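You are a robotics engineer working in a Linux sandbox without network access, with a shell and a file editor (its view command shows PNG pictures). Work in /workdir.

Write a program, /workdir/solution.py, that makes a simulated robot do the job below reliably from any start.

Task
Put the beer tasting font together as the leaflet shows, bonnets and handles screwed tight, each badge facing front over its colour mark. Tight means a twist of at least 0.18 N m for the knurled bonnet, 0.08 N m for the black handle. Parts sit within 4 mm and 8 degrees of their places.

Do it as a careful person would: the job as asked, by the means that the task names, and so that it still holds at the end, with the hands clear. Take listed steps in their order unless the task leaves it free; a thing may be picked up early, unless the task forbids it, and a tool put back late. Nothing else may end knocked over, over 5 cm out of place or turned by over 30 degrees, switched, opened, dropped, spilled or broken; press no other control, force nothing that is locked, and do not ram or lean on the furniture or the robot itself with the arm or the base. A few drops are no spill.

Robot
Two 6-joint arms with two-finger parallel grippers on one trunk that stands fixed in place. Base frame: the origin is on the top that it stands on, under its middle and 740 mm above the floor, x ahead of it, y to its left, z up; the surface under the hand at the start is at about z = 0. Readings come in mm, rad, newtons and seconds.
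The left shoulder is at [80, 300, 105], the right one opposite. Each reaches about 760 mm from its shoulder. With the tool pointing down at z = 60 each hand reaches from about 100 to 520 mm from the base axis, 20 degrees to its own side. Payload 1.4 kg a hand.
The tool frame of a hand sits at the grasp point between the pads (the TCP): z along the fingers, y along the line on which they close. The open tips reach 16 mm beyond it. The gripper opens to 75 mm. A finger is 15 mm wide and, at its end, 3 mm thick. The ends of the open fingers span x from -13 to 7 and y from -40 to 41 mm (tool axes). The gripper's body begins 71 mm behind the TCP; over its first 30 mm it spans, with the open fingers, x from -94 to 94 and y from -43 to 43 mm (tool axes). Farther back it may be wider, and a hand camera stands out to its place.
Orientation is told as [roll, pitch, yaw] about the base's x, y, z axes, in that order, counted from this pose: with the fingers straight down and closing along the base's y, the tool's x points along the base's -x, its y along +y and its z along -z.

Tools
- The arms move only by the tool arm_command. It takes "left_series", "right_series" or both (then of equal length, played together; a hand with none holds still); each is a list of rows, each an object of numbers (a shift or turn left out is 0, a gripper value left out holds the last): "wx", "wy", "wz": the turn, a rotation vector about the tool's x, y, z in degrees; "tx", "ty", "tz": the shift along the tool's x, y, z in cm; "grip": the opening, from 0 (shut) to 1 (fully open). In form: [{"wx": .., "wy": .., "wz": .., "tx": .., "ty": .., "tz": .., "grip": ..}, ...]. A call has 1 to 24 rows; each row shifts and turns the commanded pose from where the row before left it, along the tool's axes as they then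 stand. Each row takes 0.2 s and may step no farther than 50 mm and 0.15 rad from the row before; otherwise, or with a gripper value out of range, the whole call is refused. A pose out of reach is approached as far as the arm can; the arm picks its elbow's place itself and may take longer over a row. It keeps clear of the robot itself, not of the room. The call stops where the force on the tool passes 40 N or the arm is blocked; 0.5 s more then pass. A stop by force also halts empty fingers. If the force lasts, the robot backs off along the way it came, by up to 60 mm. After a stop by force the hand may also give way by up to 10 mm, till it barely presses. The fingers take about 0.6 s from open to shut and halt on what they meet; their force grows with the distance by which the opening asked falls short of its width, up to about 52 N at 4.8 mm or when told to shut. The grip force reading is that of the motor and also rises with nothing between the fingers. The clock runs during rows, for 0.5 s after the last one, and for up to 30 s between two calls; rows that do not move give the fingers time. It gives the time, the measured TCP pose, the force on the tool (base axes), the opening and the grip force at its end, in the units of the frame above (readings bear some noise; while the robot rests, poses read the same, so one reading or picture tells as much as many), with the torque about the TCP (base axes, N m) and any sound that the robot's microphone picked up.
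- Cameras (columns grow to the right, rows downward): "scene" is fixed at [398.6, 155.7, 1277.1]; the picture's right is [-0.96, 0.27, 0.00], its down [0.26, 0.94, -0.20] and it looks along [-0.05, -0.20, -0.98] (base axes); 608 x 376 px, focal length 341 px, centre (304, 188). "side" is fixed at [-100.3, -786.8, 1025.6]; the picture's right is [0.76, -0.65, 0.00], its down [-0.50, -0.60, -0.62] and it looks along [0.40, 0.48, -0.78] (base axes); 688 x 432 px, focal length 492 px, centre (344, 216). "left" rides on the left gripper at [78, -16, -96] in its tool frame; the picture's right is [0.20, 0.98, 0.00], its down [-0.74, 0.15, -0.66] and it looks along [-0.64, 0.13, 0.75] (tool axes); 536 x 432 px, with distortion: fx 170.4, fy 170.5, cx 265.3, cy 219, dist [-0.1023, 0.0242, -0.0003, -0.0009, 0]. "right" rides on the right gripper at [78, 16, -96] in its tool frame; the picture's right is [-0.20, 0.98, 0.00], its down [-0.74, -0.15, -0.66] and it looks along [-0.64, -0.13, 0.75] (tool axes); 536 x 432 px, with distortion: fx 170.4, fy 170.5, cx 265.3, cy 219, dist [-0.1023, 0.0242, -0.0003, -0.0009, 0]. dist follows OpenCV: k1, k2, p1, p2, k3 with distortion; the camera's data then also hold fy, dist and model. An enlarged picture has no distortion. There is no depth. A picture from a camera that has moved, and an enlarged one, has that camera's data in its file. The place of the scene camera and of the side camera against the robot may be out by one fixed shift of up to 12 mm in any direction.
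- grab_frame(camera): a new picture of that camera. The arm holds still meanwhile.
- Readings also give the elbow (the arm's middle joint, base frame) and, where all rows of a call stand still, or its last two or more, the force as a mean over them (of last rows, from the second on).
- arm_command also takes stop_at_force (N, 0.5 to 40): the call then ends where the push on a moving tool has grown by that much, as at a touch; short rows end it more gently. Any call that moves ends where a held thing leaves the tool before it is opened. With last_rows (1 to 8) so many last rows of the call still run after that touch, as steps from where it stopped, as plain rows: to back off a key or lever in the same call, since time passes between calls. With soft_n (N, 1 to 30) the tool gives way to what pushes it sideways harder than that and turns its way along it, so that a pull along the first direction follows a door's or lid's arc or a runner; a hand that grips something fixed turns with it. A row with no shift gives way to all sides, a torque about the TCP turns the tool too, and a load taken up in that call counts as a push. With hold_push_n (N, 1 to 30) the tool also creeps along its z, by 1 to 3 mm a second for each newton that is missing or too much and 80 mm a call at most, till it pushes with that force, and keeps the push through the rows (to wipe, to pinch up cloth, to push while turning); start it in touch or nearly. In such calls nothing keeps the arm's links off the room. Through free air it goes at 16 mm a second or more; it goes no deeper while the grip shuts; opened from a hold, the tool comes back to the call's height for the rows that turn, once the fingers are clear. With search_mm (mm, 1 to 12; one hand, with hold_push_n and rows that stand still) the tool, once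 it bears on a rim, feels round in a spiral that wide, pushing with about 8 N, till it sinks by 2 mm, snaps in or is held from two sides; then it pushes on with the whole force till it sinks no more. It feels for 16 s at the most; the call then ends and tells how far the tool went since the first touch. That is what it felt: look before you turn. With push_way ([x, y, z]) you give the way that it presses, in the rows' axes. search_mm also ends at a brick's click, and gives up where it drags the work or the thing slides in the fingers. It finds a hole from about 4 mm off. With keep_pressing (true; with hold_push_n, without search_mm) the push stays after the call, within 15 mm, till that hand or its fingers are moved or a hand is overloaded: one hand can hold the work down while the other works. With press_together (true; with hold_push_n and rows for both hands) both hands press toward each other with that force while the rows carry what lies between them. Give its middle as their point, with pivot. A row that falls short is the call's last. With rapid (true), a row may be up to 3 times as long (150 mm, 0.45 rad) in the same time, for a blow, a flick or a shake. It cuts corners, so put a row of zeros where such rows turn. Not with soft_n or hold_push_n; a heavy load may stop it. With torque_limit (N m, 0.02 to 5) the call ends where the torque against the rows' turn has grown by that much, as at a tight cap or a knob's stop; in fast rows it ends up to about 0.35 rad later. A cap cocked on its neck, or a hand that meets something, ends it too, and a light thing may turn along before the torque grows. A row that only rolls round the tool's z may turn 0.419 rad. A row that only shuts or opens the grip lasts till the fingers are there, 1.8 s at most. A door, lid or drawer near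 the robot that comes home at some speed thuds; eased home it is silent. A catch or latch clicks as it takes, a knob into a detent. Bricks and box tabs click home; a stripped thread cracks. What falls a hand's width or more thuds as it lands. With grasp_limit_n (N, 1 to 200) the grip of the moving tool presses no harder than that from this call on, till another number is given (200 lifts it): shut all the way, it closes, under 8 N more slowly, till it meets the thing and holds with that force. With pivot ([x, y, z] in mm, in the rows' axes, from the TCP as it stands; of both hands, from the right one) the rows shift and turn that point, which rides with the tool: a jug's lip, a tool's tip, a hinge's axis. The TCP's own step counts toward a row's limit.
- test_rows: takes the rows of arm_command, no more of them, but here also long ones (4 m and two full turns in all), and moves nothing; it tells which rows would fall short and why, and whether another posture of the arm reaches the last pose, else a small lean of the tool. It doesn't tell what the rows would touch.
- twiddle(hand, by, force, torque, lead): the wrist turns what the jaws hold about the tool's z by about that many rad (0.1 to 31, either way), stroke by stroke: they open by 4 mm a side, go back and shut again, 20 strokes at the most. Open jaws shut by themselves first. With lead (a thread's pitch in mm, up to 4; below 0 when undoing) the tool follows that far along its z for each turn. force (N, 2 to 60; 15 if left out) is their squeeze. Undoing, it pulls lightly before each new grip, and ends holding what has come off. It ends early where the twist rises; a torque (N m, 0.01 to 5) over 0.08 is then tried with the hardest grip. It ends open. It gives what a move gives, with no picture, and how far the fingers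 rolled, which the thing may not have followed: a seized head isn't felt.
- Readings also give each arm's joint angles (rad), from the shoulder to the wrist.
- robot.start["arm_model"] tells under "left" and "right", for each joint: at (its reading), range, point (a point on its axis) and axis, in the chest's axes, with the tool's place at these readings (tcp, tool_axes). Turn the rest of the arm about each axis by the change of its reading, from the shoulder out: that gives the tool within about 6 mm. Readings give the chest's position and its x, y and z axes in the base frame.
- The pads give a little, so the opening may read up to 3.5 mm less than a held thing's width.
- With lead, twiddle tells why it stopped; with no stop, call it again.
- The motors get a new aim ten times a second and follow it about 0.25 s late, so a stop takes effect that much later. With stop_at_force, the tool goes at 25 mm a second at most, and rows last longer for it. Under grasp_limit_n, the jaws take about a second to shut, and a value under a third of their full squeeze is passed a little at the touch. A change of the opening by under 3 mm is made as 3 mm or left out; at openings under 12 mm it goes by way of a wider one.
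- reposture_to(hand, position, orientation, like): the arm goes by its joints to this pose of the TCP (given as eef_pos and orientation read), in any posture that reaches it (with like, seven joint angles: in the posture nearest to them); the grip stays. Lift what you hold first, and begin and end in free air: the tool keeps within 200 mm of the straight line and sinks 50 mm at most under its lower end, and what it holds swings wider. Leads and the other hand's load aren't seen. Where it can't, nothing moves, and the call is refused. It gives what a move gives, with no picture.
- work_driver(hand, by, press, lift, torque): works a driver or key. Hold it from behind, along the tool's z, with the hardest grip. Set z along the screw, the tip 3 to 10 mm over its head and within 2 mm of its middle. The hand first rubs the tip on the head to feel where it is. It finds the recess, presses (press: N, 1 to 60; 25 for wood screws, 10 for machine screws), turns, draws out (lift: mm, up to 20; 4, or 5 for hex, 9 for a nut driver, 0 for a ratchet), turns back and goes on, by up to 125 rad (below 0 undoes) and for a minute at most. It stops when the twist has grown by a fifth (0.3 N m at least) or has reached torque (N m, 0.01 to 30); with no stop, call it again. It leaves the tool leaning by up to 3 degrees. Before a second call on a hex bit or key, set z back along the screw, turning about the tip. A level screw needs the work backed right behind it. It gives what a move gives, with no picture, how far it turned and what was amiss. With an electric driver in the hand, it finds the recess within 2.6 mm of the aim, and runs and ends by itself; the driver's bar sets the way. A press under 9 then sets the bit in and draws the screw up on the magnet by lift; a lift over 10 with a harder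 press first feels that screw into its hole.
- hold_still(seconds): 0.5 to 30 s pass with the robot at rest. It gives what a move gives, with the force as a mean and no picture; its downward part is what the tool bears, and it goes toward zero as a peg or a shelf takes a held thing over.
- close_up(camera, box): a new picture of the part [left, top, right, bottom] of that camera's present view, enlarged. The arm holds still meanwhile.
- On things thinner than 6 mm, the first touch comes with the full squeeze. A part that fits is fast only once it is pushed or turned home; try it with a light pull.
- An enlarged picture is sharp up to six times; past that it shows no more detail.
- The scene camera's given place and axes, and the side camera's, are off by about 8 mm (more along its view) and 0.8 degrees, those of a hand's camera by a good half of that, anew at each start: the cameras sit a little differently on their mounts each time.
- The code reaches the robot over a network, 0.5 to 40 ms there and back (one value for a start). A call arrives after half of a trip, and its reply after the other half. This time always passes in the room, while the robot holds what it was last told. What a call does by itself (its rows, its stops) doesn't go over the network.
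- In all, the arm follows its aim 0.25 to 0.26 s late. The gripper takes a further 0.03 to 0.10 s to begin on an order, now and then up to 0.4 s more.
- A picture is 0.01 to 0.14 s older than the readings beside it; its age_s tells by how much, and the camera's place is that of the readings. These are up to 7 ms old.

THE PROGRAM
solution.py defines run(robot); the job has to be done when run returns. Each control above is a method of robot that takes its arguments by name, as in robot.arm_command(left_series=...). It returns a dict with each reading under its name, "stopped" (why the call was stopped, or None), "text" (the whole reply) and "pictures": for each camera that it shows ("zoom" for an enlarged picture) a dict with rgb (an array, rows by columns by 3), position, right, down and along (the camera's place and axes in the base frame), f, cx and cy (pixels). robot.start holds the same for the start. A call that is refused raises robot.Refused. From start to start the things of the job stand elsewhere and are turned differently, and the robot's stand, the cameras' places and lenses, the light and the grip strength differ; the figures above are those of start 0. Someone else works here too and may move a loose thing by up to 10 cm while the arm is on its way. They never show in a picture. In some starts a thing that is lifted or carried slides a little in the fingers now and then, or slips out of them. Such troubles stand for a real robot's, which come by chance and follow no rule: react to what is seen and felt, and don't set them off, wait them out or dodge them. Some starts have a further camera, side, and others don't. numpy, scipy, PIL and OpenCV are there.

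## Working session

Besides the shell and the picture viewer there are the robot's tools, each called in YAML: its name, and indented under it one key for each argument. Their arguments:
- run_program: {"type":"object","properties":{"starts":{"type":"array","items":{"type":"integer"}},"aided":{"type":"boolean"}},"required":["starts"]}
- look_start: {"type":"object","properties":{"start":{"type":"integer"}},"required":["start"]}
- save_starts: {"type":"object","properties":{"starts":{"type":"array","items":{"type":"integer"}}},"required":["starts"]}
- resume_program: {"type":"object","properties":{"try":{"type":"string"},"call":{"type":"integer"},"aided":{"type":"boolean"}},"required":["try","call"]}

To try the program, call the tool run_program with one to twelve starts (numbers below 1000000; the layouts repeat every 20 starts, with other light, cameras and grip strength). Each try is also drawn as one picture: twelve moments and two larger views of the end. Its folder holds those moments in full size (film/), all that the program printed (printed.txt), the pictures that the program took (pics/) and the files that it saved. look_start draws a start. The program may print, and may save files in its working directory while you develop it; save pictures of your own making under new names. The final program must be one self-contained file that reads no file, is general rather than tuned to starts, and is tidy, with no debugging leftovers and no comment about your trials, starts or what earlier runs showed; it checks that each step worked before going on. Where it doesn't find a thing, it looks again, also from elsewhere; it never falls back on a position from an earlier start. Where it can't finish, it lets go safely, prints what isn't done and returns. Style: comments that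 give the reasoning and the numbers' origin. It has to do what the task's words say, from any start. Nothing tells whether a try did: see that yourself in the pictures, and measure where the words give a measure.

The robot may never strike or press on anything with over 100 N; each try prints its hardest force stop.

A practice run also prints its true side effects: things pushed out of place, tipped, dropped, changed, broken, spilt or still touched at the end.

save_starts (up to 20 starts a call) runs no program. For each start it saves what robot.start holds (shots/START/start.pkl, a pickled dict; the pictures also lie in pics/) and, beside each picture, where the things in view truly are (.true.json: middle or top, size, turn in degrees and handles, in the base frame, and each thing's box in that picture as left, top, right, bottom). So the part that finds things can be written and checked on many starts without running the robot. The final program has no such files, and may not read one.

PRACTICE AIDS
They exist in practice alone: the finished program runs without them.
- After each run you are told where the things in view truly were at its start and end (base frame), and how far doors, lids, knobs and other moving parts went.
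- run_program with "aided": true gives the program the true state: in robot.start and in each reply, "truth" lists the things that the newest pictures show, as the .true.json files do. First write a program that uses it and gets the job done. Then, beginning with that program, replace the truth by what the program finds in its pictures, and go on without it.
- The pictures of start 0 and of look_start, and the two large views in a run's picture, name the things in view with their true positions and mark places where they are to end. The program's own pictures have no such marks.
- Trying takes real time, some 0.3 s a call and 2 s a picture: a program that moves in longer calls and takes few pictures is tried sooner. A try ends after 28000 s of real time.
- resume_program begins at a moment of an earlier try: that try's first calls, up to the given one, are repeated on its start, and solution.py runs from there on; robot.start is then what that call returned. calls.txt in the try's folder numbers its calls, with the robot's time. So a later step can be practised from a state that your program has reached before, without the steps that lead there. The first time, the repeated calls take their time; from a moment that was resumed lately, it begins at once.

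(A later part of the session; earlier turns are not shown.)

```bash
cd /workdir; cat src/j_job.py
```

```text
# ======================================================================== the job

# For each kind: the height of its foot when the job is done, when it is let go, and when it
# first meets something on the way down (mm over the table), measured on the assembled font.
HEIGHTS = {'pin': (172, 172, 198), 'washer': (198, 202, 238), 'bonnet': (191, 195, 238),
           'handle': (224.5, 227.5, 238), 'badge': (199, 199, 215)}
CRAMPED = .12       # an ease below which a part is better gripped anew


def relays(bench, part):
    """Stops at which a part may be put down to be gripped anew."""
    stops = [Stop(part, T, 16) for T in stored_places(bench, part.kind)]
    front, spots = apply(bench.font.T, (-240, -30, 0)), []
    others = [thing for thing in bench.obstacles() if thing is not part]
    for spot in sorted(np.c_[lattice((120, 30), (420, 30)) + (290, -50), np.full(9 * 29, 15)], key=lambda p: math.dist(p, front)):
        if (len(spots) < 4 and all(math.dist(spot, other) > 110 for other in spots)
                and all(thing.distance(spot[None])[0] > part.radius + 15 for thing in others)):
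            spots.append(spot)
    return stops + [Stop(part, T, 4) for spot in spots for T in resting_poses(bench, part, spot, 8)
                    if not (part.kind == 'pin' and T[2, 2] > .9)]


def next_carry(bench, goal):
    """The carry to the goal, or else the first of two or three that lead there. A cramped direct
    carry, with a poor view, gives way to two that are much easier."""
    part, grasps = goal.part, list_grasps(goal.part.kind)
    start, tight = (Stop(part, above_ground(bench, part), 16, slack=slack) for slack in (0, .35))
    direct = best_carry(bench, grasps, start, goal)
    if direct and direct.ease > CRAMPED:
        return direct
    stops = relays(bench, part)
    fitting = [grasp for grasp in grasps if any(goal.best(arm, grasp)[0] > 0 for arm in bench.arms.values())]
    lasts = {stop: best_carry(bench, fitting, stop, goal) for stop in stops}
    for ways, start in ((grasps, start), (rough_grasps(part.kind), tight)):
        firsts = [carry for carry in (best_carry(bench, ways, start, stop) for stop in stops) if carry]
        twos = {carry: min(carry.merit, lasts[carry.end].merit) for carry in firsts if lasts[carry.end]}
        if direct:
            twos[direct] = direct.merit + CRAMPED
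        if twos:
            return max(twos, key=twos.get)
        for carry in sorted(firsts, key=lambda carry: -carry.merit):
            if any(lasts[stop] and best_carry(bench, grasps, carry.end, stop) for stop in stops):
                return carry
    raise Stuck(f'no arm can bring the {part.name} to its place')


def confirm(bench, arm, part, T, doubt, least=.35):
    """Looks whether a part is near T, from where the arm is and then from two other sides."""
    for turned_by in (None, -.5, .5):
        bench.put(part, T, doubt)
        if turned_by is not None:
            arm = go_and_see(bench, part.centre(), 220 if part.radius > 100 else 150, 45 * DEG, turned_by, arm)
        if arm and look_at_part(arm, part, least, wary=True):
            part.kind in PATCHES or truth('tray', 'grid')
            LOG('confirm', part.name, untwist(inv(T) @ part.T) * ([1] * 3 + [1 / DEG] * 3))
            return
    raise Lost(f'the {part.name} is not where it was put')


def sits(part, T, within=3.):
    """Whether the part is so near T; 4 mm are allowed."""
    middle = np.linalg.norm(part.centre() - apply(T, part.middle))
    return middle < within and min(apart(part.T, T @ S)[1] for S in symmetries(part.kind)) < 10 * DEG


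def deliver(carry):
    """Picks the part up and places it. If it will not go in, it is put back where it was."""
    pick(carry)
    for _ in range(3):
        try:
            return place(carry)
        except Failed as failure:
            LOG('TROUBLE', failure)
            if not carry.arm.held:
                raise
    place(Carry(carry.arm, carry.grasp, carry.start, carry.start), insist=False)
    raise Lost(f'the {carry.start.part.name} does not go in')


def bring(bench, goal, done):
    """Carries a part to the goal, come what may, till done(arm) says that it sits there. Tray and
    grid need no carrying from 50 mm off, as done pushes them home."""
    part, trouble, arm = goal.part, 'it does not sit right', None
    for _ in range(12):
        try:
            lost = part not in bench.things
            if lost and not find_on_font(bench, part, goal.T):
                hunt(bench, part)
            lost and LOG('found', part.name, part.centre(), part.T[:3, 2])
            near = 6 * lost if part.kind in PATCHES else 50
            if math.dist(part.centre(), apply(goal.T, part.middle)) < near and done(None):
                return
            carry = next_carry(bench, goal)
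            arm = carry.arm
            LOG('carry', part.name, carry.arm.hand, 'final' if carry.end is goal else carry.end.T[:3, 3], round(carry.ease, 2), untwist(carry.grasp.G).round(1), carry.grasp.cost)
            deliver(carry)
            if carry.end is not goal:
                confirm(bench, arm, part, carry.end_T, resting_doubt(part, carry.end_T, 4))
            elif done(arm):
                return
        except Failed as failure:
            LOG('TROUBLE', failure)
            if arm and arm.held or str(failure) == str(trouble) and isinstance(failure, Stuck):
                raise
            trouble = failure
            if isinstance(failure, (Lost, Stuck)):
                bench.forget(part)
    raise Failed(f'the {part.name} is not in its place: {trouble}')


def riding_side(arm, part, ways, marks=()):
    """Which of the ways to lie (poses by their names) fits the tray or the grid best, seen from
    the front; and that fit's score. marks are further edges to go by."""
    bench, pictures = arm.bench, arm.pictures((part.centre(), 155))
    arm.sight(bench.font, pictures)
    views, doubt = [(p, part.solids + list(marks)) for p in pictures], spread(1.5, 1.5, .4, .004, .001, .008)
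    fits = {side: search(views, T, doubt, bench.blockers(part)) for side, T in ways.items()}
    side = max(fits, key=lambda side: fits[side].score)
    bench.note(arm.hand, part, pictures, fits[side])
    LOG('riding', side, np.array([f.score for f in fits.values()]), untwist(inv(ways[None]) @ fits[side].T))
    truth('tray', 'grid')
    bench.put(part, fits[side].T)
    return side, fits[side].score


def fit_tray(bench):
    """The hand would hit the spouts over the tray's place. So the tray is set down with only its
    back 12 mm between the rails, and pushed in from there. The rails leave 2 mm at each end, less
    than is known of how it sits in the hand: one end goes down first, well inside, and is slid
    against its rail."""
    tray, = bench.all('tray')
    outside, home = (bench.font.T @ flat(x, 0, math.pi / 2, PLATE_TOP) for x in (-148, TRAY_X))

    def one_end_first(s):
        def tipped(aside, angle, z=0.):
            return outside @ shift(s * (aside - 134.5), 0, z) @ turn(Y, -s * angle) @ shift(s * 134.5)

        return Stop(tray, tipped(14, 4 * DEG), 10, then=[tipped(-8, 4 * DEG), tipped(-7, 0, -3), tipped(-2, 0, -3)])

    def done(arm):
        expected = home @ shift(y=apply(inv(home), tray.centre())[1])
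        for _ in range(8):
            bench.put(tray, expected)
            arm = go_and_see(bench, tray.centre(), 220, 40 * DEG, 0., arm) or arm
            # An end that rides on its rail is 9 mm up and 2 mm or more too far out.
            ways = {s or None: expected @ shift(4 * s, 0, 4.5 * abs(s)) @ turn(Y, -s * .034) for s in (0, -1, 1)}
            side, score = riding_side(arm, tray, ways)
            if score < .42:
                confirm(bench, arm, tray, tray.T, spread(5, 6, 2, .015, .015, .04))
            offs = apply(inv(home) @ tray.T, [(-134, 0, 0), (134, 0, 0)]) - [(-134, 0, 0), (134, 0, 0)]
            along, out = offs[:, 0].mean(), np.abs(offs[:, 1]).max()
            LOG('tray', round(along, 1), round(out, 1))
            if out > 65 or abs(along) > 60:
                break
            if abs(along) > 6.5 or side and (out < 3 or expected is home):
                push_end(bench, tray, np.sign(along))
                expected = home @ shift(y=offs[:, 1].mean())
            elif out > 3:
                push_home(bench, tray, PLATE_TOP + 9)
                expected = home
            else:
                return True
        return False

    bring(bench, first_goal(bench, {one_end_first(s): 0 for s in (1, -1)}), done)
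    bench.put(tray, home @ shift(np.clip(apply(inv(home), tray.centre())[0], -2, 2)))


def fit_grid(bench):
    """To pass under the spouts, the grid is held leaning by 45 degrees. Its front edge is set on
    the tray's rim; let go, it tips down, and its chamfered feet centre it. The rim then lies in
    the notch between edge and feet, which takes it from 4.5 mm in front to 2 mm behind."""
    tray, grid = bench.all('tray') + bench.all('grid')
    hinge = shift(TRAY_X - 27.8, apply(inv(bench.font.T), tray.centre())[1], PLATE_TOP + 22.2)
    leaning, home = (bench.font.T @ shift(x) @ hinge @ turn(Y, -lean) @ flat(27.8, 0, math.pi / 2, -6.2)
                     for x, lean in ((-1.5, 45 * DEG), (0, 0)))

    # It may ride 6 mm up with its feet on the tray's rim: at the back (0), at the left (1) or
    # right end (-1), or at a back corner (2, -2). Its bright front edge and its back edge tell most.
    ways = {None: home, 0: home @ shift(0, -4, 3) @ turn(X, -.115)}
    for s in (-1, 1):
        ways[s] = home @ shift(z=3) @ turn(Y, -s * .023)
        ways[2 * s] = ways[s] @ shift(y=-4) @ turn(Z, -s * .03)
    marks = [Line((-134, 27.8, 6.2), (134, 27.8, 6.2), -Z, BRIGHT, 4.), Line((-134, -27.8, 13.8), (134, -27.8, 13.8), Z, ANY, 3.)]

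    def done(arm):
        pushed = False
        for _ in range(8):
            arm = go_and_see(bench, apply(home, grid.middle), 220, 40 * DEG, 0., arm)
            # Its many parallel edges fit by 0.4 even where it lies quite askew.
            confirm(bench, arm, grid, home, spread(5, 3, 2, .05, .01, .02), least=.5)
            if not sits(grid, home, 60):
                break
            along = apply(inv(home), grid.centre())[0]
            side = np.sign(along) if abs(along) > 3.5 else riding_side(push_home(bench, grid, PLATE_TOP + 22), grid, ways, marks)[0]
            if side is None:
                return True
            pushed = abs(along) > 3.5 or side and not pushed
            if pushed:
                push_end(bench, grid, np.sign(side))
            else:
                drag_forward(bench, grid)
        return False

    bring(bench, Stop(grid, leaning, 10, leaning[:3, 2]), done)


def fit_three(bench, kind):
    """Puts a part of this kind on each tap, or each badge in its socket; the easiest first."""
    final, let_go_at, met_at = HEIGHTS[kind]
    while any(part not in bench.fitted for part in bench.all(kind)):
        taken = [y for part, y in bench.fitted.items() if part.kind == kind]
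        goals = {Stop(part, bench.font.T @ shift(TAP_X * (kind != 'badge'), y, let_go_at), met_at - let_go_at): y
                 for part in bench.all(kind) if part not in bench.fitted
                 for y, colour in zip((TAP_PITCH, 0, -TAP_PITCH), bench.marks) if y not in taken and part.colour in (None, colour)}
        goal = best_order(bench, list(goals))[1] if kind == 'badge' else first_goal(bench, goals)
        part, seat = goal.part, shift(z=final - let_go_at) @ goal.T
        rests = goal.T if kind in THREADS else seat

        def done(arm):
            if arm:
                confirm(bench, arm, part, rests, spread(.8, .8, 2.5, .02, .02, .02))
            if not sits(part, rests):
                return False
            bench.put(part, rests)
            if kind in THREADS:
                screw(bench, part, seat)
            return True

        bring(bench, goal, done)
        bench.fitted[part] = goals[goal]
        checkpoint(bench)


def first_goal(bench, goals):
    """Of the goals (with their y) on the leftmost place that can be served without regripping,
    the one whose part is the easiest to bring."""
    def merit(goal):
        part = goal.part
        carry = part in bench.things and best_carry(bench, list_grasps(part.kind), Stop(part, part.T, 16), goal)
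        return carry.merit if carry else 0.

    for y in sorted(set(goals.values()), reverse=True):
        merits = {goal: merit(goal) for goal in goals if goals[goal] == y}
        if max(merits.values()) > 0:
            return max(merits, key=merits.get)
    return max(goals, key=goals.get)


def best_order(bench, goals):
    """Badges are in each other's way, on the board and on the font. Returns the greatest product
    of eases that any order gives, and its first goal. Regripping needs a slot that is free."""
    options = [] if goals else [(1., None)]
    for goal in goals:
        part, stands = goal.part, goal.part.T
        carry = best_carry(bench, list_grasps('badge'), Stop(part, stands, 16), Stop(part, goal.T, goal.entry))
        part.T = goal.T
        later = best_order(bench, [other for other in goals if other is not goal])[0]
        part.T = stands
        options.append((later * max(carry.merit if carry else 0, CRAMPED / 2 if len(goals) < 3 else .0001), goal))
    return max(options, key=lambda option: option[0])


def set_down(arm):
    """Lowers what the hand holds onto the table in front of the arm, and lets go."""
    part = arm.held
    if part:
        for stop in relays(arm.bench, part):
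            for T in (stop.T @ S @ inv(arm.grip) for S in symmetries(part.kind)):
                if arm.held and arm.ease([T, shift(z=30) @ T], arm.held_width, part) > 0:
                    arm.travel(shift(z=30) @ T)
                    arm.glide(T, step=5)
                    let_go(arm, part, min(arm.held_width + 20, FULL_WIDTH))


def get_ready(bench):
    survey(bench)
    bench.marks = read_marks(bench)
    for thing in bench.boards + bench.all('tray') + bench.all('grid'):
        if thing not in bench.things:
            seek(bench, thing)
    check_boards(bench)
    LOG(bench.marks, 'font', bench.font.T[:2, 3])


STEPS = [('finding the parts', get_ready), ('the tray', fit_tray), ('the grid', fit_grid)]
STEPS += [(f'the {kind}s', functools.partial(fit_three, kind=kind)) for kind in HEIGHTS]


def run(robot):
    rest(Bench(robot))


def rest(bench):
    robot = bench.robot
    steps = STEPS[getattr(bench, 'stage', 0):]
    try:
        while steps:
            steps[0][1](bench)
            steps.pop(0)
            bench.stage = len(STEPS) - len(steps); checkpoint(bench)
        print('The font is put together.')
    except Failed as failure:
        LOG(traceback.format_exc()); checkpoint(bench)
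        print(f'Stopped, as {failure}. Not done:', ', '.join(name for name, _ in steps))
    try:
        for arm in bench.arms.values():
            set_down(arm)
        bench.clear_for()
    except Failed as failure:
        print(f'The hands are not parked, as {failure}.')
```

```bash
cd /workdir; cat src/c_models.py src/d_hand.py
```

```text
# ======================================================================== the things
# Sizes come from fitting these solids to hand-camera pictures from many sides.
# The font's origin is on the table under its column; x points from the taps to the column.

TAP_X, TAP_PITCH, TAP_TOP, SOCKET_TOP = -89.9, 95., 197.7, 214.7
PLATE_TOP, FENCE_X, TRAY_X, BOARD_TOP = 8.2, -81.2, -109.2, 10.
BRIGHT = (1 / 3,) * 3
COLOURS = {'yellow': (0., 1., -1.), 'blue': (-1., 0., 1.), 'red': (1., -1., 0.)}


def font_model():
    solids = [Box((-194.4, -149, 0), (52.9, 149, PLATE_TOP), weight=.5),
              Box((FENCE_X, -141.8, PLATE_TOP), (-75.9, 141.8, 17.3), DARK),
              upright(0, 0, 22, 169.9, 27.2, look=WARM, ends=(NO_END, NO_END)),
              upright(0, 0, PLATE_TOP, 13.2, 43.4, look=WARM, weight=.5, sides=False),
              Rod((0, -132, 169.9), (0, 132, 169.9), 26.4, look=WARM)]
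    solids += [Box((-132.5, s * 136.75, PLATE_TOP), (FENCE_X, s * 141.8, 17.3), DARK) for s in (-1, 1)]
    for y in (TAP_PITCH, 0, -TAP_PITCH):
        solids += [Box((-7.45, y - 14.45, 192), (7.45, y + 14.45, SOCKET_TOP), DARK),
                   Box((-7.75, y - 12.15, 200.6), (-7.45, y + 12.15, 212.1), BRIGHT, face=-X),
                   upright(TAP_X, y, 184, TAP_TOP, 11.05, ends=(NO_END, FLAT_END)),
                   upright(TAP_X, y, 154, 184, 13.5, ends=(NO_END, NO_END)),
                   Rod((TAP_X, y, 166.2), (-33, y, 166.2), 7.9, weight=.5, ends=(NO_END, NO_END)),
                   Rod((-33, y, 166.2), (-15, y, 166.2), 15, weight=0),
                   upright(-111.5, y, 112, 141, 6, weight=.5, ends=(FLAT_END, NO_END)),
                   Rod((-111.5, y, 141), (-100, y, 160.7), 6, weight=.3, ends=(NO_END, NO_END))]
    return Thing('font', solids, (-70, 0, 100), 230)


def parts_board_model():
    solids = [Box((-109.2, -64.2, 0), (109.2, 64.2, BOARD_TOP), WARM), Box((-100, -60, BOARD_TOP), (100, -30, 21.2))]
    solids += [upright(x, 0, BOARD_TOP, 18, 7.2, look=DARK, weight=.3, ends=(NO_END, NO_END)) for x in (-75, 0, 75)]
    return Thing('parts board', solids, (0, 0, 10), 130, np.eye(4))


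def handle_board_model():
    solids = [Box((-109.4, -64.4, 0), (109.4, 64.4, BOARD_TOP), WARM)]
    solids += [Box((x - 7.55, -42.35, BOARD_TOP), (x + 7.55, -13.65, 25.8)) for x in (-75, 0, 75)]
    return Thing('handle board', solids, (0, 0, 10), 130, np.eye(4))


def leaflet_model(width):
    """A card, 297 mm high, that leans back by 30 degrees on a stand. It faces -x."""
    corners = np.array([(0, 1, 0), (0, -1, 0), (148, -1, 257), (148, 1, 257)]) * [1, width / 2, 1]
    rim = [Line(a, b, (a + b) / 2 - corners.mean(0), BRIGHT) for a, b in zip(corners, np.roll(corners, 1, 0))]
    return Thing('leaflet', rim + [Hull(np.vstack([corners, corners[:2] + 200 * X]), -1)], (90, 0, 110), 290)


def part_model(kind, colour=None):
    """A part's origin is the middle of its foot. A badge faces -x; tray and grid lie along x."""
    if kind == 'pin':
        # Chrome mirrors its surroundings along the outline, so the rims count for more.
        foot = dict(ends=(FLAT_END, NO_END))
        solids = [upright(0, 0, 0, 14, 3, **foot), Ball((0, 0, 19.7), 6.8, weight=.7),
                  upright(0, 0, 25.4, 50, 3.9, weight=.7, **foot), upright(0, 0, 50, 64.3, 3.95, **foot),
                  upright(0, 0, 64.3, 66, 3.95, 2.9, weight=2.)]
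    elif kind == 'washer':
        # White, but in the hand's shade it is darker than what lies behind it.
        solids = [upright(0, 0, 0, 5, 10.45), Ring((0, 0, 5), Z, 4.8, weight=.5)]
    elif kind == 'bonnet':
        solids = [upright(0, 0, 0, 15.9, 15.6), Ring((0, 0, 15.9), Z, 4.8, DARK), Ring((0, 0, 0), -Z, 11.5)]
    elif kind == 'handle':
        solids = [upright(0, 0, 0, 15.7, 9.2, look=WARM)]
        solids += turned([(15.7, 9.2), (64.5, 13.25), (71, 12.05), (74.3, 5)], look=DARK)
    elif kind == 'badge':
        ink = {'yellow': DARK, None: ANY}.get(colour, BRIGHT)
        solids = [Rod((-.2, 0, 47), (4, 0, 47), 29, look=DARK, ends=(NO_END, FLAT_END)),
                  Rod((-3.6, 0, 47), (-.2, 0, 47), 28.8, look=COLOURS.get(colour, ANY)),
                  Ring((-3.6, 0, 47), -X, 25.3, ink), Box((-3.5, -11, 0), (3.5, 11, 20), DARK, .5)]
    elif kind == 'tray':
        solids = [Box((-134.5, -27.7, 0), (134.5, 27.7, 21.5), DARK)]
    else:
        solids = [Box((-134.8, -27.8, 6.2), (134.8, 27.8, 13.8), axes=(0,)), Slots(123, 13.8, 8.9, 5),
                  Box((-123, -20.3, 13.8), (123, 20.3, 13.81), DARK, face=Z, axes=(0,))]
    height, radius = {'pin': (66, 35), 'washer': (5, 12), 'bonnet': (16, 19), 'handle': (75, 40),
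                      'badge': (76, 42), 'tray': (22, 140), 'grid': (14, 140)}[kind]
    part = Thing(f'{colour} {kind}' if colour else kind, solids, (0, 0, height / 2), radius)
    part.kind, part.colour, part.height = kind, colour, height
    return part


# Where the parts belong on their boards: kind, y and z. They come in threes, 75 mm apart in x.
STORED = {'parts board': (('pin', -45, BOARD_TOP), ('washer', 0, 18), ('bonnet', 44.5, BOARD_TOP)),
          'handle board': (('handle', 45, BOARD_TOP), ('badge', -28, BOARD_TOP))}
STORED_DOUBT = spread(1.5, 1.5, .5, .01, .01, .01)
FOUND_DOUBT = spread(5, 4, .3, .002, .002, .015)       # of a thing that a fixed camera has found


# ======================================================================== the hand's shape
# Tool axes; y counts from a pad's face. Measured in pictures of the gripper: each finger is a
# triangle with a straight edge on the camera's side and a long wing on the other.

FINGER = np.array([[7, 0, 16], [-6, 0, 16], [7, 3.4, 16], [-6, 3.4, 16], [14, 0, -66],
                   [13, 26, -52], [13, 26, -70], [-50, 0, -38], [-50, 12, -38], [-50, 20, -70], [-50, 0, -70]])
WING = np.array([[x, y, z] for x, z in ((-50, -38), (-50, -70), (-90, -63), (-90, -70)) for y in (0, 14)])
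PAD_CORNER = np.array([7., 0., 16.])
FULL_WIDTH = 75.


def hand_solids(width, margin):
    fingers = [Hull((part + [0, width / 2, 0]) * [1, s, 1], margin) for part in (FINGER, WING) for s in (-1, 1)]
    return fingers + [Box((-94, -46, -64), (14, 46, -110), weight=0), upright(-44, 0, -200, -110, 38, weight=0)]


def finger_edges(width, eye):
    """The fingers' outlines as the hand's camera, at eye, sees them against the table."""
    lines = []
    for s in (-1, 1):
        def line(a, b, outward, weight=1.):
            a, b = ((np.array(p) + [0, width / 2, 0]) * [1, s, 1] for p in (a, b))
            lines.append(Line(a, b, np.array(outward) * [1, s, 1], DARK, weight))

        beside = s * eye[1] - width / 2
        line((9.7, 8.1, -18.5), (11.6, 19.45, -48), Y)
        for y in (.6, 1.1):
            line((7, y, 16), (7, y + .3, 16), Z, 2.)
        if beside < -5:
            line((7.1, 3.5, 13.5), (9.4, 6.85, -13.5), Y)
            if width > 10:
                line((-6.2, -.3, 14), (-50.5, 2.2, -38), -Y)
        elif beside > 5 and width > 10:
            line((7, -.75, 14), (15.3, 2.4, -48), -Y)
    return lines


@functools.lru_cache(maxsize=64)
def hand_balls(width, eye):
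    """Points with radii that cover the hand and its camera, for keeping clear of things."""
    balls = []
    for z in (16, 8, 0, -10, -20, -30, -40, -50, -60, -68):
        wing, edge = np.interp(-z, [-16, 38, 52, 63], [-6, -50, -64, -90]), np.interp(-z, [-16, 68], [7, 14])
        thick = np.interp(-z, [-16, 16, 52], [3.4, 7.5, 26])
        for x in np.linspace(wing, edge, int((edge - wing) / 11) + 2):
            outside = min(thick, np.interp(x, [-90, -50, 13], [14, 20, 26]))
            balls += [(x, s * (width / 2 + y), z, 0) for s in (-1, 1) for y in (0, outside)]
    balls += [(x, y, -84, 13) for x in np.linspace(-80, 0, 6) for y in (-31, -10, 10, 31)]
    balls += [(-88, y, -67, 8) for y in (-24, -12, 0, 12, 24)]
    balls += [(-44, 0, z, r) for z, r in ((-112, 34), (-140, 36), (-166, 42))]
    # The camera is a cube of 20 mm behind its lens, on a thin bar.
    cube = np.add(eye, [11, 0, -13])
    balls += [(*eye, 4), (*cube, 22)] + [(*(cube + t * ([-13, 0, -122] - cube)), 12) for t in (.28, .48, .7)]
    return np.array(balls)


def find_mount(pictures, widths, nominal):
    """The camera's pose in the tool's axes, from pictures of the fingers at several openings.
    It is within 13 mm and about half a degree of the nominal one."""
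    for picture in pictures:
        picture.C = nominal.copy()
    views = [(p, finger_edges(w, nominal[:3, 3])) for p, w in zip(pictures, widths)]
    fit = search(views, np.eye(4), spread([5.5] * 3, [.003] * 3))
    return inv(fit.T) @ nominal, fit.score


# ======================================================================== the arm's errors

class Doubts:
    """The covariance of a Kalman filter over the errors of both arms and both boards."""

    SLOTS = {'left': slice(0, 30), 'right': slice(30, 60), 'parts board': slice(60, 66), 'handle board': slice(66, 72)}

    def __init__(self):
        self.cov = np.zeros((72, 72))

    def renew(self, name, cov, keep=0.):
        """Of name's errors the share keep stays, and new ones with this covariance are added."""
        shares = np.ones(72)
        shares[self.SLOTS[name]] = keep
        self.cov = self.cov * np.outer(shares, shares)
        self.cov[self.SLOTS[name], self.SLOTS[name]] += cov

    def learn(self, rate, prior, fit):
        """A fit found the twist rate @ errors + others, of covariance prior. Returns the errors."""
        gain = self.cov @ rate.T @ np.linalg.inv(prior)
        self.cov -= gain @ (prior - fit.cov) @ gain.T
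        return {name: gain[slot] @ fit.x for name, slot in self.SLOTS.items()}


class Posture:
    """Where the tool truly is at given joint readings, learnt from sightings of known things.

    x holds the joints' zero errors, the base's and the tool's offsets, the joints' give under
    gravity, and a rest that holds only near the last sighting. Together they reach 20 mm and
    6 degrees; what is left after a few sightings is about a millimetre."""

    ZERO, BASE, TOOL, GIVE, NEAR = slice(0, 6), slice(6, 12), slice(12, 18), slice(18, 24), slice(24, 30)
    NEAR_SIGMA = (.0015, .0015, .0015, .0025, .0025, .0025)
    DOUBT = spread((.015, .015, .02, .04, .04, .05), (15, 15, 8, .02, .02, .015),
                   [1.2] * 3, [.008] * 3, (0, .001, .0015, .005, .005, 0), NEAR_SIGMA)
    BASE_PIVOT = shift(400, 0, 0)

    def __init__(self, hand, doubts):
        self.hand, self.doubts, self.last = hand, doubts, np.zeros(6)
        self.x = np.zeros(30)
        self.x[self.GIVE] = 0, .001, .001, .002, 0, 0
        doubts.renew(hand, self.DOUBT)

    def nearness(self, q):
        return math.exp(-((q - self.last) ** 2).sum() / .5)

    def bent(self, q):
        load = gravity_torques(*chain(self.hand, q))
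        return q + self.x[self.ZERO] + load * self.x[self.GIVE] + self.nearness(q) * self.x[self.NEAR]

    def base(self):
        return self.BASE_PIVOT @ twist(self.x[self.BASE]) @ inv(self.BASE_PIVOT)

    def tool(self, q):
        return self.base() @ chain(self.hand, self.bent(q))[2] @ twist(self.x[self.TOOL])

    def joints(self, T):
        """The readings at which the tool truly is at T."""
        q = want = solve_joints(self.hand, inv(self.base()) @ T @ inv(twist(self.x[self.TOOL])))
        for _ in range(2):
            q = q + want - self.bent(q)
        return q

    def move_to(self, q):
        """Prepares for a sighting at q. Returns the tool's world twist per unit of each error."""
        if not np.array_equal(q, self.last):
            keep = np.ones(30)
            keep[self.NEAR] = self.nearness(q)
            self.x, self.last = self.x * keep, q
            self.doubts.renew(self.hand, spread([0] * 24, self.NEAR_SIGMA) * (1.05 - keep[-1] ** 2), keep)
        points, axes, T = chain(self.hand, self.bent(q))
        J = adjoint(self.base()) @ np.hstack([np.cross(points, axes), axes]).T
        return np.hstack([J, adjoint(self.BASE_PIVOT), adjoint(self.tool(q)), J * gravity_torques(points, axes, T), J])
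```

```bash
cd /workdir; cat src/f_bench.py src/h_plan.py; cat dev/harness.py
```

```text
# ======================================================================== the bench

class Bench:
    """What is known of the work place."""

    def __init__(self, robot):
        self.robot, self.readings = robot, robot.start
        self.things, self.font, self.earlier, self.doubts = [], None, {}, Doubts()
        self.marks, self.fitted = (), {}
        self.boards = [parts_board_model(), handle_board_model()]
        self.parts = [part_model('tray'), part_model('grid')]
        for board in self.boards:
            for (kind, y, z), x in itertools.product(STORED[board.name], (-75, 0, 75)):
                self.parts.append(part_model(kind))
                self.parts[-1].board, self.parts[-1].T, self.parts[-1].doubt = board, shift(x, y, z), STORED_DOUBT
        self.cameras = {name: Picture(data) for name, data in robot.start['pictures'].items() if name not in SIDE}
        self.arms = {hand: Arm(self, hand) for hand in SIDE}
        # The scene camera's pole stands on the base frame's origin.
        self.pole = Thing('pole', [upright(0, 0, 0, 900, 60)], (0, 0, 300), 400, np.eye(4))
        # The font stands about in the middle of the table, 840 mm from the wall on its left.
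        self.wall = Thing('wall', [Box((-900, 760, 0), (900, 900, 900))], (0, 0, 0), 1500, shift(y=-190))

    def other(self, arm):
        return self.arms['left' if arm.hand == 'right' else 'right']

    def all(self, kind):
        return [part for part in self.parts if part.kind == kind]

    def obstacles(self):
        foot = [Box((-55, -105, 0), (45, 105, 22)), upright(0, 0, 0, 105, 42)]
        feet = [Thing('foot', foot, (0, 0, 50), 130, arm.posture.base() @ shift(*arm_base(hand)[:2])) for hand, arm in self.arms.items()]
        return self.things + [self.pole, self.wall] + feet

    def blockers(self, thing):
        return [t for t in self.things if t is not thing] + [t for arm in self.arms.values() for t in arm.body()]

    def put(self, thing, T, doubt=None):
        """Corrects a thing's pose, and with a board that of the parts on it."""
        riders = [part for part in self.parts if part.board is thing]
        for part in riders:
            part.T = T @ inv(thing.T) @ part.T
        thing.T = T
        if doubt is not None and thing in self.boards:
            self.doubts.renew(thing.name, doubt)
        elif doubt is not None:
            thing.doubt = doubt
        if thing not in self.things:
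            self.things += [thing] + riders
        for arm in self.arms.values():
            if arm.held is thing:
                arm.grip = inv(arm.tool()) @ T

    def slide(self, thing, pictures, fit):
        """Shifts a board, the tray or the grid lengthwise if that fits clearly better."""
        by = slid([(picture, thing.solids) for picture in pictures], fit, self.blockers(thing))
        if by:
            LOG('slid', thing.name, round(by), round(fit.score, 2))
            self.put(thing, thing.T @ shift(by + fit.x[0]), FOUND_DOUBT if thing in self.boards else thing.doubt + spread(4, [0] * 5))
        return by

    def learn(self, rate, prior, fit):
        errors = self.doubts.learn(rate, prior, fit)
        for hand, arm in self.arms.items():
            arm.posture.x += errors[hand]
        for board in self.boards:
            if board in self.things:
                self.put(board, board.T @ twist(errors[board.name]))

    def correct(self, thing, prior, fit):
        """Gives the thing that share of a fit's twist which its own doubt has in the prior."""
        gain = thing.doubt @ np.linalg.inv(prior)
        thing.doubt = thing.doubt - gain @ (prior - fit.cov) @ gain.T
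        self.put(thing, thing.T @ twist(gain @ fit.x))

    def forget(self, part):
        if part in self.things:
            self.things.remove(part)

    def clear_for(self, arm=None):
        """One arm works at a time; the other waits behind the robot."""
        for other in sorted(self.arms.values(), key=lambda other: other is arm):
            *_, beside, behind, parked = park_poses(other.hand)
            away = apart(other.tool(), parked)[0] < 60
            if other is arm and away:
                other.glide(behind, beside)
            elif other is not arm and not away:
                other.travel(beside)
                other.glide(behind, parked)

    def enlarged(self, camera, centre, radius):
        lens = self.cameras[camera]
        return Picture(self.robot.close_up(camera=camera, box=zoom_box(lens, centre, radius))['pictures']['zoom'], lens.C)

    def overview(self):
        """From each fixed camera, the wide picture and three enlarged ones that cover the table."""
        self.clear_for()
        return {name: [Picture(self.robot.grab_frame(camera=name)['pictures'][name], lens.C)]
                + [self.enlarged(name, (370, y, 30), 290) for y in (300, -130, -540)] for name, lens in self.cameras.items()}

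    def note(self, *what):
        pass


def park_poses(hand):
    """The way aside, drawn in to pass the wall. At its end, behind the robot, not even the
    elbow hides the table from the fixed cameras or is in the other arm's way."""
    ways = [(heading, 190, 285, 35) for heading in (25, 50, 75, 100, 130)] + [(140, 240, 170, 0)]
    return [flat(*arm_base(hand)[:2], heading * DEG * SIDE[hand]) @ pointing((out, 0, z), 0, tilt * DEG)
            for heading, out, z, tilt in ways]


def viewpoint(arm, point, distance, tilt, turned_by=0.):
    """A free tool pose from which the camera sees a point past the fingers: as near as may be
    to the given distance, tilt, and heading off the arm's own direction. None if there is none."""
    radial = math.atan2(*(point - arm_base(arm.hand))[1::-1])
    options = itertools.product(np.arange(0, 71, 10) * DEG, np.arange(-80, 81, 20) * DEG, (1, 1.25, 1.5, 1.9))
    for t, heading, farther in sorted(options, key=lambda o: 1.5 * abs(o[0] - tilt) + abs(o[1] - turned_by) + 2 * o[2]):
        T = pointing((0, 0, 0), radial + heading, t)
        T[:3, 3] = point - T[:3, :3] @ (arm.mount[:3, 3] + distance * farther * unit([-.2, 0, 1]))
        q = arm.posture.joints(T)
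        if joint_room(q) > .15 and np.delete(arm.clearances([q], FULL_WIDTH, arm.in_the_way()), 1).min() > 20 and arm.ease([T], FULL_WIDTH) > .3:
            return T
    return None


def calibrate(arm):
    """Finds the hand camera's true place from the fingers, which it sees against the bare table
    between the arms."""
    s = SIDE[arm.hand]
    arm.travel(pointing((150, 100 * s, 130), -75 * DEG * s))
    pictures, widths = [], []
    for width in (75, 45, 19, 0):
        arm.open(width)
        pictures += arm.pictures((apply(arm.tool(), (0, 0, -15)), 52), wide=False)
        widths.append(arm.width())
    arm.mount, score = find_mount(pictures, widths, arm.mount)
    return score


# ======================================================================== choosing grasps

class Grasp:
    """The tool's pose G in a part's axes, the width held there, the opening to come with,
    the squeeze (N), and what speaks against it. Fingers that come askew turn the part as they
    shut, and then hold it as in the grasp square."""

    def __init__(self, G, width, opening, force, cost, square=None):
        self.G, self.width, self.opening, self.force, self.cost = G, width, opening, force, cost
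        self.square = square or self


def cornered(point, heading, tilt):
    """The tilted tool with the lowest corner of its fingertips at the point."""
    return pointing(point, heading, tilt) @ shift(*-PAD_CORNER)


# Round parts are held from the side, since the wrist cannot point straight down as high up as
# the taps. Opening, squeeze, and ways to hold: the tilts (degrees from the axis; below 0 with the
# hand upside down), the height of the fingertips' corner, how far it reaches past the axis, the
# width there, and the cost. The later ways serve for parts that lie on the table.
ROUND = {'pin': (30, 20, [((35, 45, 55), 40, 1.5, 7.8, 0), ((60, 70), 42, -1, 7.8, .5), ((80, 90, 105), 42, 3, 7.8, .5),
                          ((-70, -90, -110), 48, 2, 7.8, 1)]),
         'washer': (38, 15, [((35, 45, 55), -1.5, .5, 20.9, 0), ((25, 35, 40), .9, .5, 20.9, .5)]),
         'bonnet': (50, 25, [((30, 37, 45, 55), 3, 2, 31.2, 0), ((60, 75, 90), 1.5, 5, 31.2, .5)]),
         'handle': (44, 25, [((45, 52, 60), 50, 7, 26.3, 0), ((60, 66, 72), 52, 5, 26.3, .3), ((80, 90, 105), 56, 8, 26.5, .5),
                             ((70, 90, 105, 120), 32, 7, 23.2, .7), ((-70, -90, -110, -125), 52, 7, 24.3, 1)])}


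# Further ways that only serve to get a part out of a tight spot. For rods: the height, how far
# the fingertips reach past the axis (a groove leaves little room), and the width.
ROUGH = {'washer': [((1, 12, 22), .9, 6, 20.9, 1)], 'bonnet': [((1, 15), 5, 6, 31.2, 1), ((105, 120), 1.5, 8, 31.2, 1)],
         'handle': [((1, 15, 30), 58, 6, 26.3, 1)]}
DISC = shift(z=47)      # the middle of a badge
RODS = {'pin': ((20, 4, 13.4), (45, 2.5, 7.8)), 'handle': ((61, 7, 26), (62, .5, 26), (34, 5, 21.5))}


def round_grasps(kind, ways):
    opening, force, _ = ROUND[kind]
    return [Grasp(shift(z=height) @ turn(X, math.pi * (tilt < 0)) @ cornered((past, 0, 0), 0, abs(tilt) * DEG),
                  width, opening, force, cost) for tilts, height, past, width, cost in ways for tilt in tilts]


def rough_grasps(kind):
    """More ways to hold a part; those across a rod also askew, with the jaws opened wider."""
    ways = [((side * tilt,), height, past - 13 * max(math.cos(tilt * DEG), 0), width, 1 + (past < 1))
            for height, past, width in RODS.get(kind, ()) for tilt in (42, 55, 72, 90, 108, 128) for side in (1, -1)]
    across_rod = round_grasps(kind, ways) if ways else []
    askew = [Grasp(g.G @ turn(Z, skew), g.width, g.opening + 25 * abs(skew), g.force, g.cost + 2 * abs(skew), g)
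             for g in across_rod for skew in (-.8, -.4, .4, .8)]
    return list_grasps(kind) + (round_grasps(kind, ROUGH[kind]) if kind in ROUGH else []) + across_rod + askew


@functools.lru_cache(maxsize=None)
def list_grasps(kind):
    if kind in ROUND:
        return round_grasps(kind, ROUND[kind][2])
    if kind == 'badge':
        # By the rim and slanted, so that the camera passes between the handles, which leaves
        # only some 10 degrees of choice; or by the faces.
        rims = [Grasp(DISC @ turn(X, roll * DEG) @ pointing((0, 0, 0), 0, tilt * DEG) @ shift(-2, 0, -9.5), 58, 70, 30, 0)
                for roll in range(-55, 56, 5) for tilt in range(0, 56, 5)]
        return rims + [Grasp(DISC @ pointing((0, 0, 0), way * 90 * DEG, tilt * DEG) @ shift(z=-6), 8, 32, 30, .1)
                       for way in (1, -1) for tilt in (1, 10, 25, 40, 50)]
    if kind == 'tray':
        return [Grasp(cornered((x, way * 26.7, 8), 0, tilt * DEG), 2, 26, 50, x / 100)
                for way in (1, -1) for x in (0, 9, 18) for tilt in (5, 12, 16, 20, 27, 35)]
    return [Grasp(cornered((x, 0, 6.5), 0, tilt * DEG), 55.6, 68, 60, abs(x) / 300)
            for x, tilt in ((20, 0), (17, 5), (-47, 20), (49, 20), (-30, 35), (-38, 28), (0, 10))]


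def symmetries(kind):
    """The turns about its own z that leave a part as it was."""
    count = 24 if kind in ROUND else 1 if kind == 'badge' else 2
    return [turn(Z, 2 * math.pi * k / count) for k in range(count)]


def way_off(part, T, tool):
    """The shift, as steep as the jaws allow, that takes open fingers off a part at T."""
    outline, way = part_outline(part), unit(Z - tool[2, 1] * tool[:3, 1])
    depth = ((apply(T, outline[:, :3]) - apply(tool, PAD_CORNER)) @ way + outline[:, 3]).max()
    return shift(*way * max(depth + 10, 25))


class Stop:
    """A pose T in which a part is picked up or put down. It comes and goes along the direction
    way, and is free of what holds it from the distance entry on. Once down, it is led through
    the poses then before it is let go. By slack, the hand may come closer to things than usual."""

    def __init__(self, part, T, entry=0., way=Z, then=(), slack=0.):
        self.part, self.T, self.entry, self.way, self.then, self.slack = part, T, entry, way, then, slack
        self.known = {}

    def best(self, arm, grasp):
        """The ease of the grasp here, and the part's pose among its likes that gives it."""
        if (arm, grasp) not in self.known:
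            options = [(-1., self.T)]
            for T in (self.T @ S for S in symmetries(self.part.kind)):
                tool = T @ grasp.G
                if tool[2, 2] < .4 and joint_room(solve_joints(arm.hand, tool)) > -.1:
                    lift = shift(*self.way * (self.entry + 6))
                    poses = [tool, way_off(self.part, T, tool) @ tool, lift @ tool]
                    ease = min(arm.ease(poses, grasp.opening, self.part) + self.slack, 1.)
                    if ease > 0:
                        # A clear view counts much, a straight wrist a little.
                        ease *= .1 + .9 * arm.in_view(self.part, T, poses[1]) * arm.in_view(self.part, lift @ T, poses[2])
                        ease *= 1 - .05 * np.abs(arm.posture.joints(tool)[4:]).sum()
                    options.append((ease, T))
            self.known[arm, grasp] = max(options, key=lambda option: option[0])
        return self.known[arm, grasp]


class Carry:
    """One way to take a part from one stop to another."""

    def __init__(self, arm, grasp, start, end):
        self.arm, self.grasp, self.start, self.end = arm, grasp, start, end
        self.ease, self.start_T = start.best(arm, grasp)
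        if self.ease > 0:
            other, self.end_T = end.best(arm, grasp.square)
            self.ease = min(self.ease, other)
        self.merit = self.ease / (1 + 4 * grasp.cost)

    def tool(self, height):
        """The tool's pose that has the held part so high over its place."""
        return shift(*self.end.way * height) @ self.end_T @ inv(self.arm.grip)

    def height(self):
        return (self.end.part.T[:3, 3] - self.end_T[:3, 3]) @ self.end.way


def best_carry(bench, grasps, start, end):
    carries = (Carry(arm, grasp, start, end) for arm in bench.arms.values() for grasp in grasps)
    return max((carry for carry in carries if carry.ease > 0), key=lambda carry: carry.merit, default=None)


# ---------------------------------------------------------------- practice harness (not in the final program)
import pickle, time, traceback, os
np.set_printoptions(precision=2, suppress=True, linewidth=200)
class Spy:
    def __init__(s, robot, n=0):
        s._r, s.n, s.log, s.start, s.Refused, s.truth = robot, n, [], robot.start, robot.Refused, robot.start.get('truth')
    def __getattr__(s, k):
        f = getattr(s._r, k)
        def call(**kw):
            s.n += 1
            r = f(**kw)
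            if r.get('truth'): s.truth = r['truth']
            s.log.append((s.n, k, kw, {a: b for a, b in r.items() if a != 'pictures'}))
            if k == 'arm_command' and r['stopped']: LOG('stopped', r['stopped'])
            return r
        return call
class Pk(pickle.Pickler):
    def persistent_id(s, o):
        if isinstance(o, Spy): return 'robot'
        if isinstance(o, type) and globals().get(o.__name__) is o and o.__module__ == Bench.__module__: return o.__name__
class Upk(pickle.Unpickler):
    def persistent_load(s, k): return SPY if k == 'robot' else globals()[k]
def checkpoint(b):
    r = b.readings; b.readings = {k: v for k, v in r.items() if k != 'pictures'}
    with open(f'ck{SPY.n}.pkl', 'wb') as f: Pk(f).dump(b)
    LOG('checkpoint', SPY.n)
def restore(path):
    SPY.n = int(path.split('ck')[-1].split('.')[0])
    BENCHES.append(Upk(open('/workdir/runs/' + path, 'rb')).load()); b = BENCHES[-1]
    for n, C in b.cameras.items():
        if isinstance(C, np.ndarray): b.cameras[n] = b.earlier[n][0]
    b.boards = [t for t in b.things if t.name in STORED]
    for p in b.parts: p.solids = part_model(p.kind, p.colour).solids
    return b
def LOG(*a):
    with open('log.txt', 'a') as f: print(f'[{SPY.n}]', *a, file=f)
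def draw(p, items, blockers=(), px=5):
    im = np.ascontiguousarray(p.rgb).copy()
    for solids, T in items:
        E = seen_edges(p, solids, T, blockers, px)
        for (u, v), e in zip(p.pixels(apply(inv(p.C) @ T, E[:, :3])), E):
            cv2.circle(im, (int(u * 16), int(v * 16)), 12, (0, 255, 0) if np.any(e[9:12]) else (255, 0, 255), -1, cv2.LINE_AA, 4)
    return im
NOTES = [0]
def note(self, camera, thing, pictures, fit):
    NOTES[0] += 1
    LOG('fit', NOTES[0], camera, thing.name, f'{min(fit.score,fit.all_round):.2f} {fit.hits:.0f} x', fit.x[:3], fit.x[3:] / DEG, 'sd', np.sqrt(np.diag(fit.cov))[:3])
    os.makedirs('fits', exist_ok=True)
    bl = self.blockers(thing)
    ims = [draw(p, [(thing.solids, fit.T)], bl) for p in pictures]
    h = max(i.shape[0] for i in ims)
    im = np.hstack([np.pad(i[::-1, ::-1] if camera in SIDE else i, ((0, h - len(i)), (0, 0), (0, 0))) for i in ims])
    cv2.imwrite(f'fits/{NOTES[0]:03d}_{SPY.n}_{camera}_{thing.name.replace(" ", "")}.jpg', im[..., ::-1], [1, 92])
    if KEEP:
        ps = []
        for p in pictures:
            q = Picture.__new__(Picture); q.__dict__ = {**p.__dict__, 'cache': {}, 'C': p.C.copy()}; ps.append(q)
        with open(f'fits/{NOTES[0]:03d}.pkl', 'wb') as f: Pk(f).dump(dict(pictures=ps, thing=thing, T=fit.T, x=fit.x, blockers=bl))
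KEEP = True
Bench.note = note
def truth(*names):
    SPY.grab_frame(camera='scene')
    for t in SPY.truth or ():
        if any(n in t['name'] for n in names): LOG('  truth', t['name'], t['centre'], 'yaw', t.get('yaw'), 'tilt', t.get('tilt'), t.get('foot_top_z'))
BENCHES = []
_init = Bench.__init__
def init(self, robot): BENCHES.append(self); _init(self, robot)
Bench.__init__ = init
real_run = globals().get('run')
def run(robot):
    global SPY
    SPY = Spy(robot)
    try: (globals().get('experiment') or real_run)(SPY)
    except Exception: LOG(traceback.format_exc()); print(traceback.format_exc().splitlines()[-1])
    finally: BENCHES and checkpoint(BENCHES[-1]); pickle.dump(SPY.log, open('calls.pkl', 'wb'))
Box.axes = (0, 1, 2)
```

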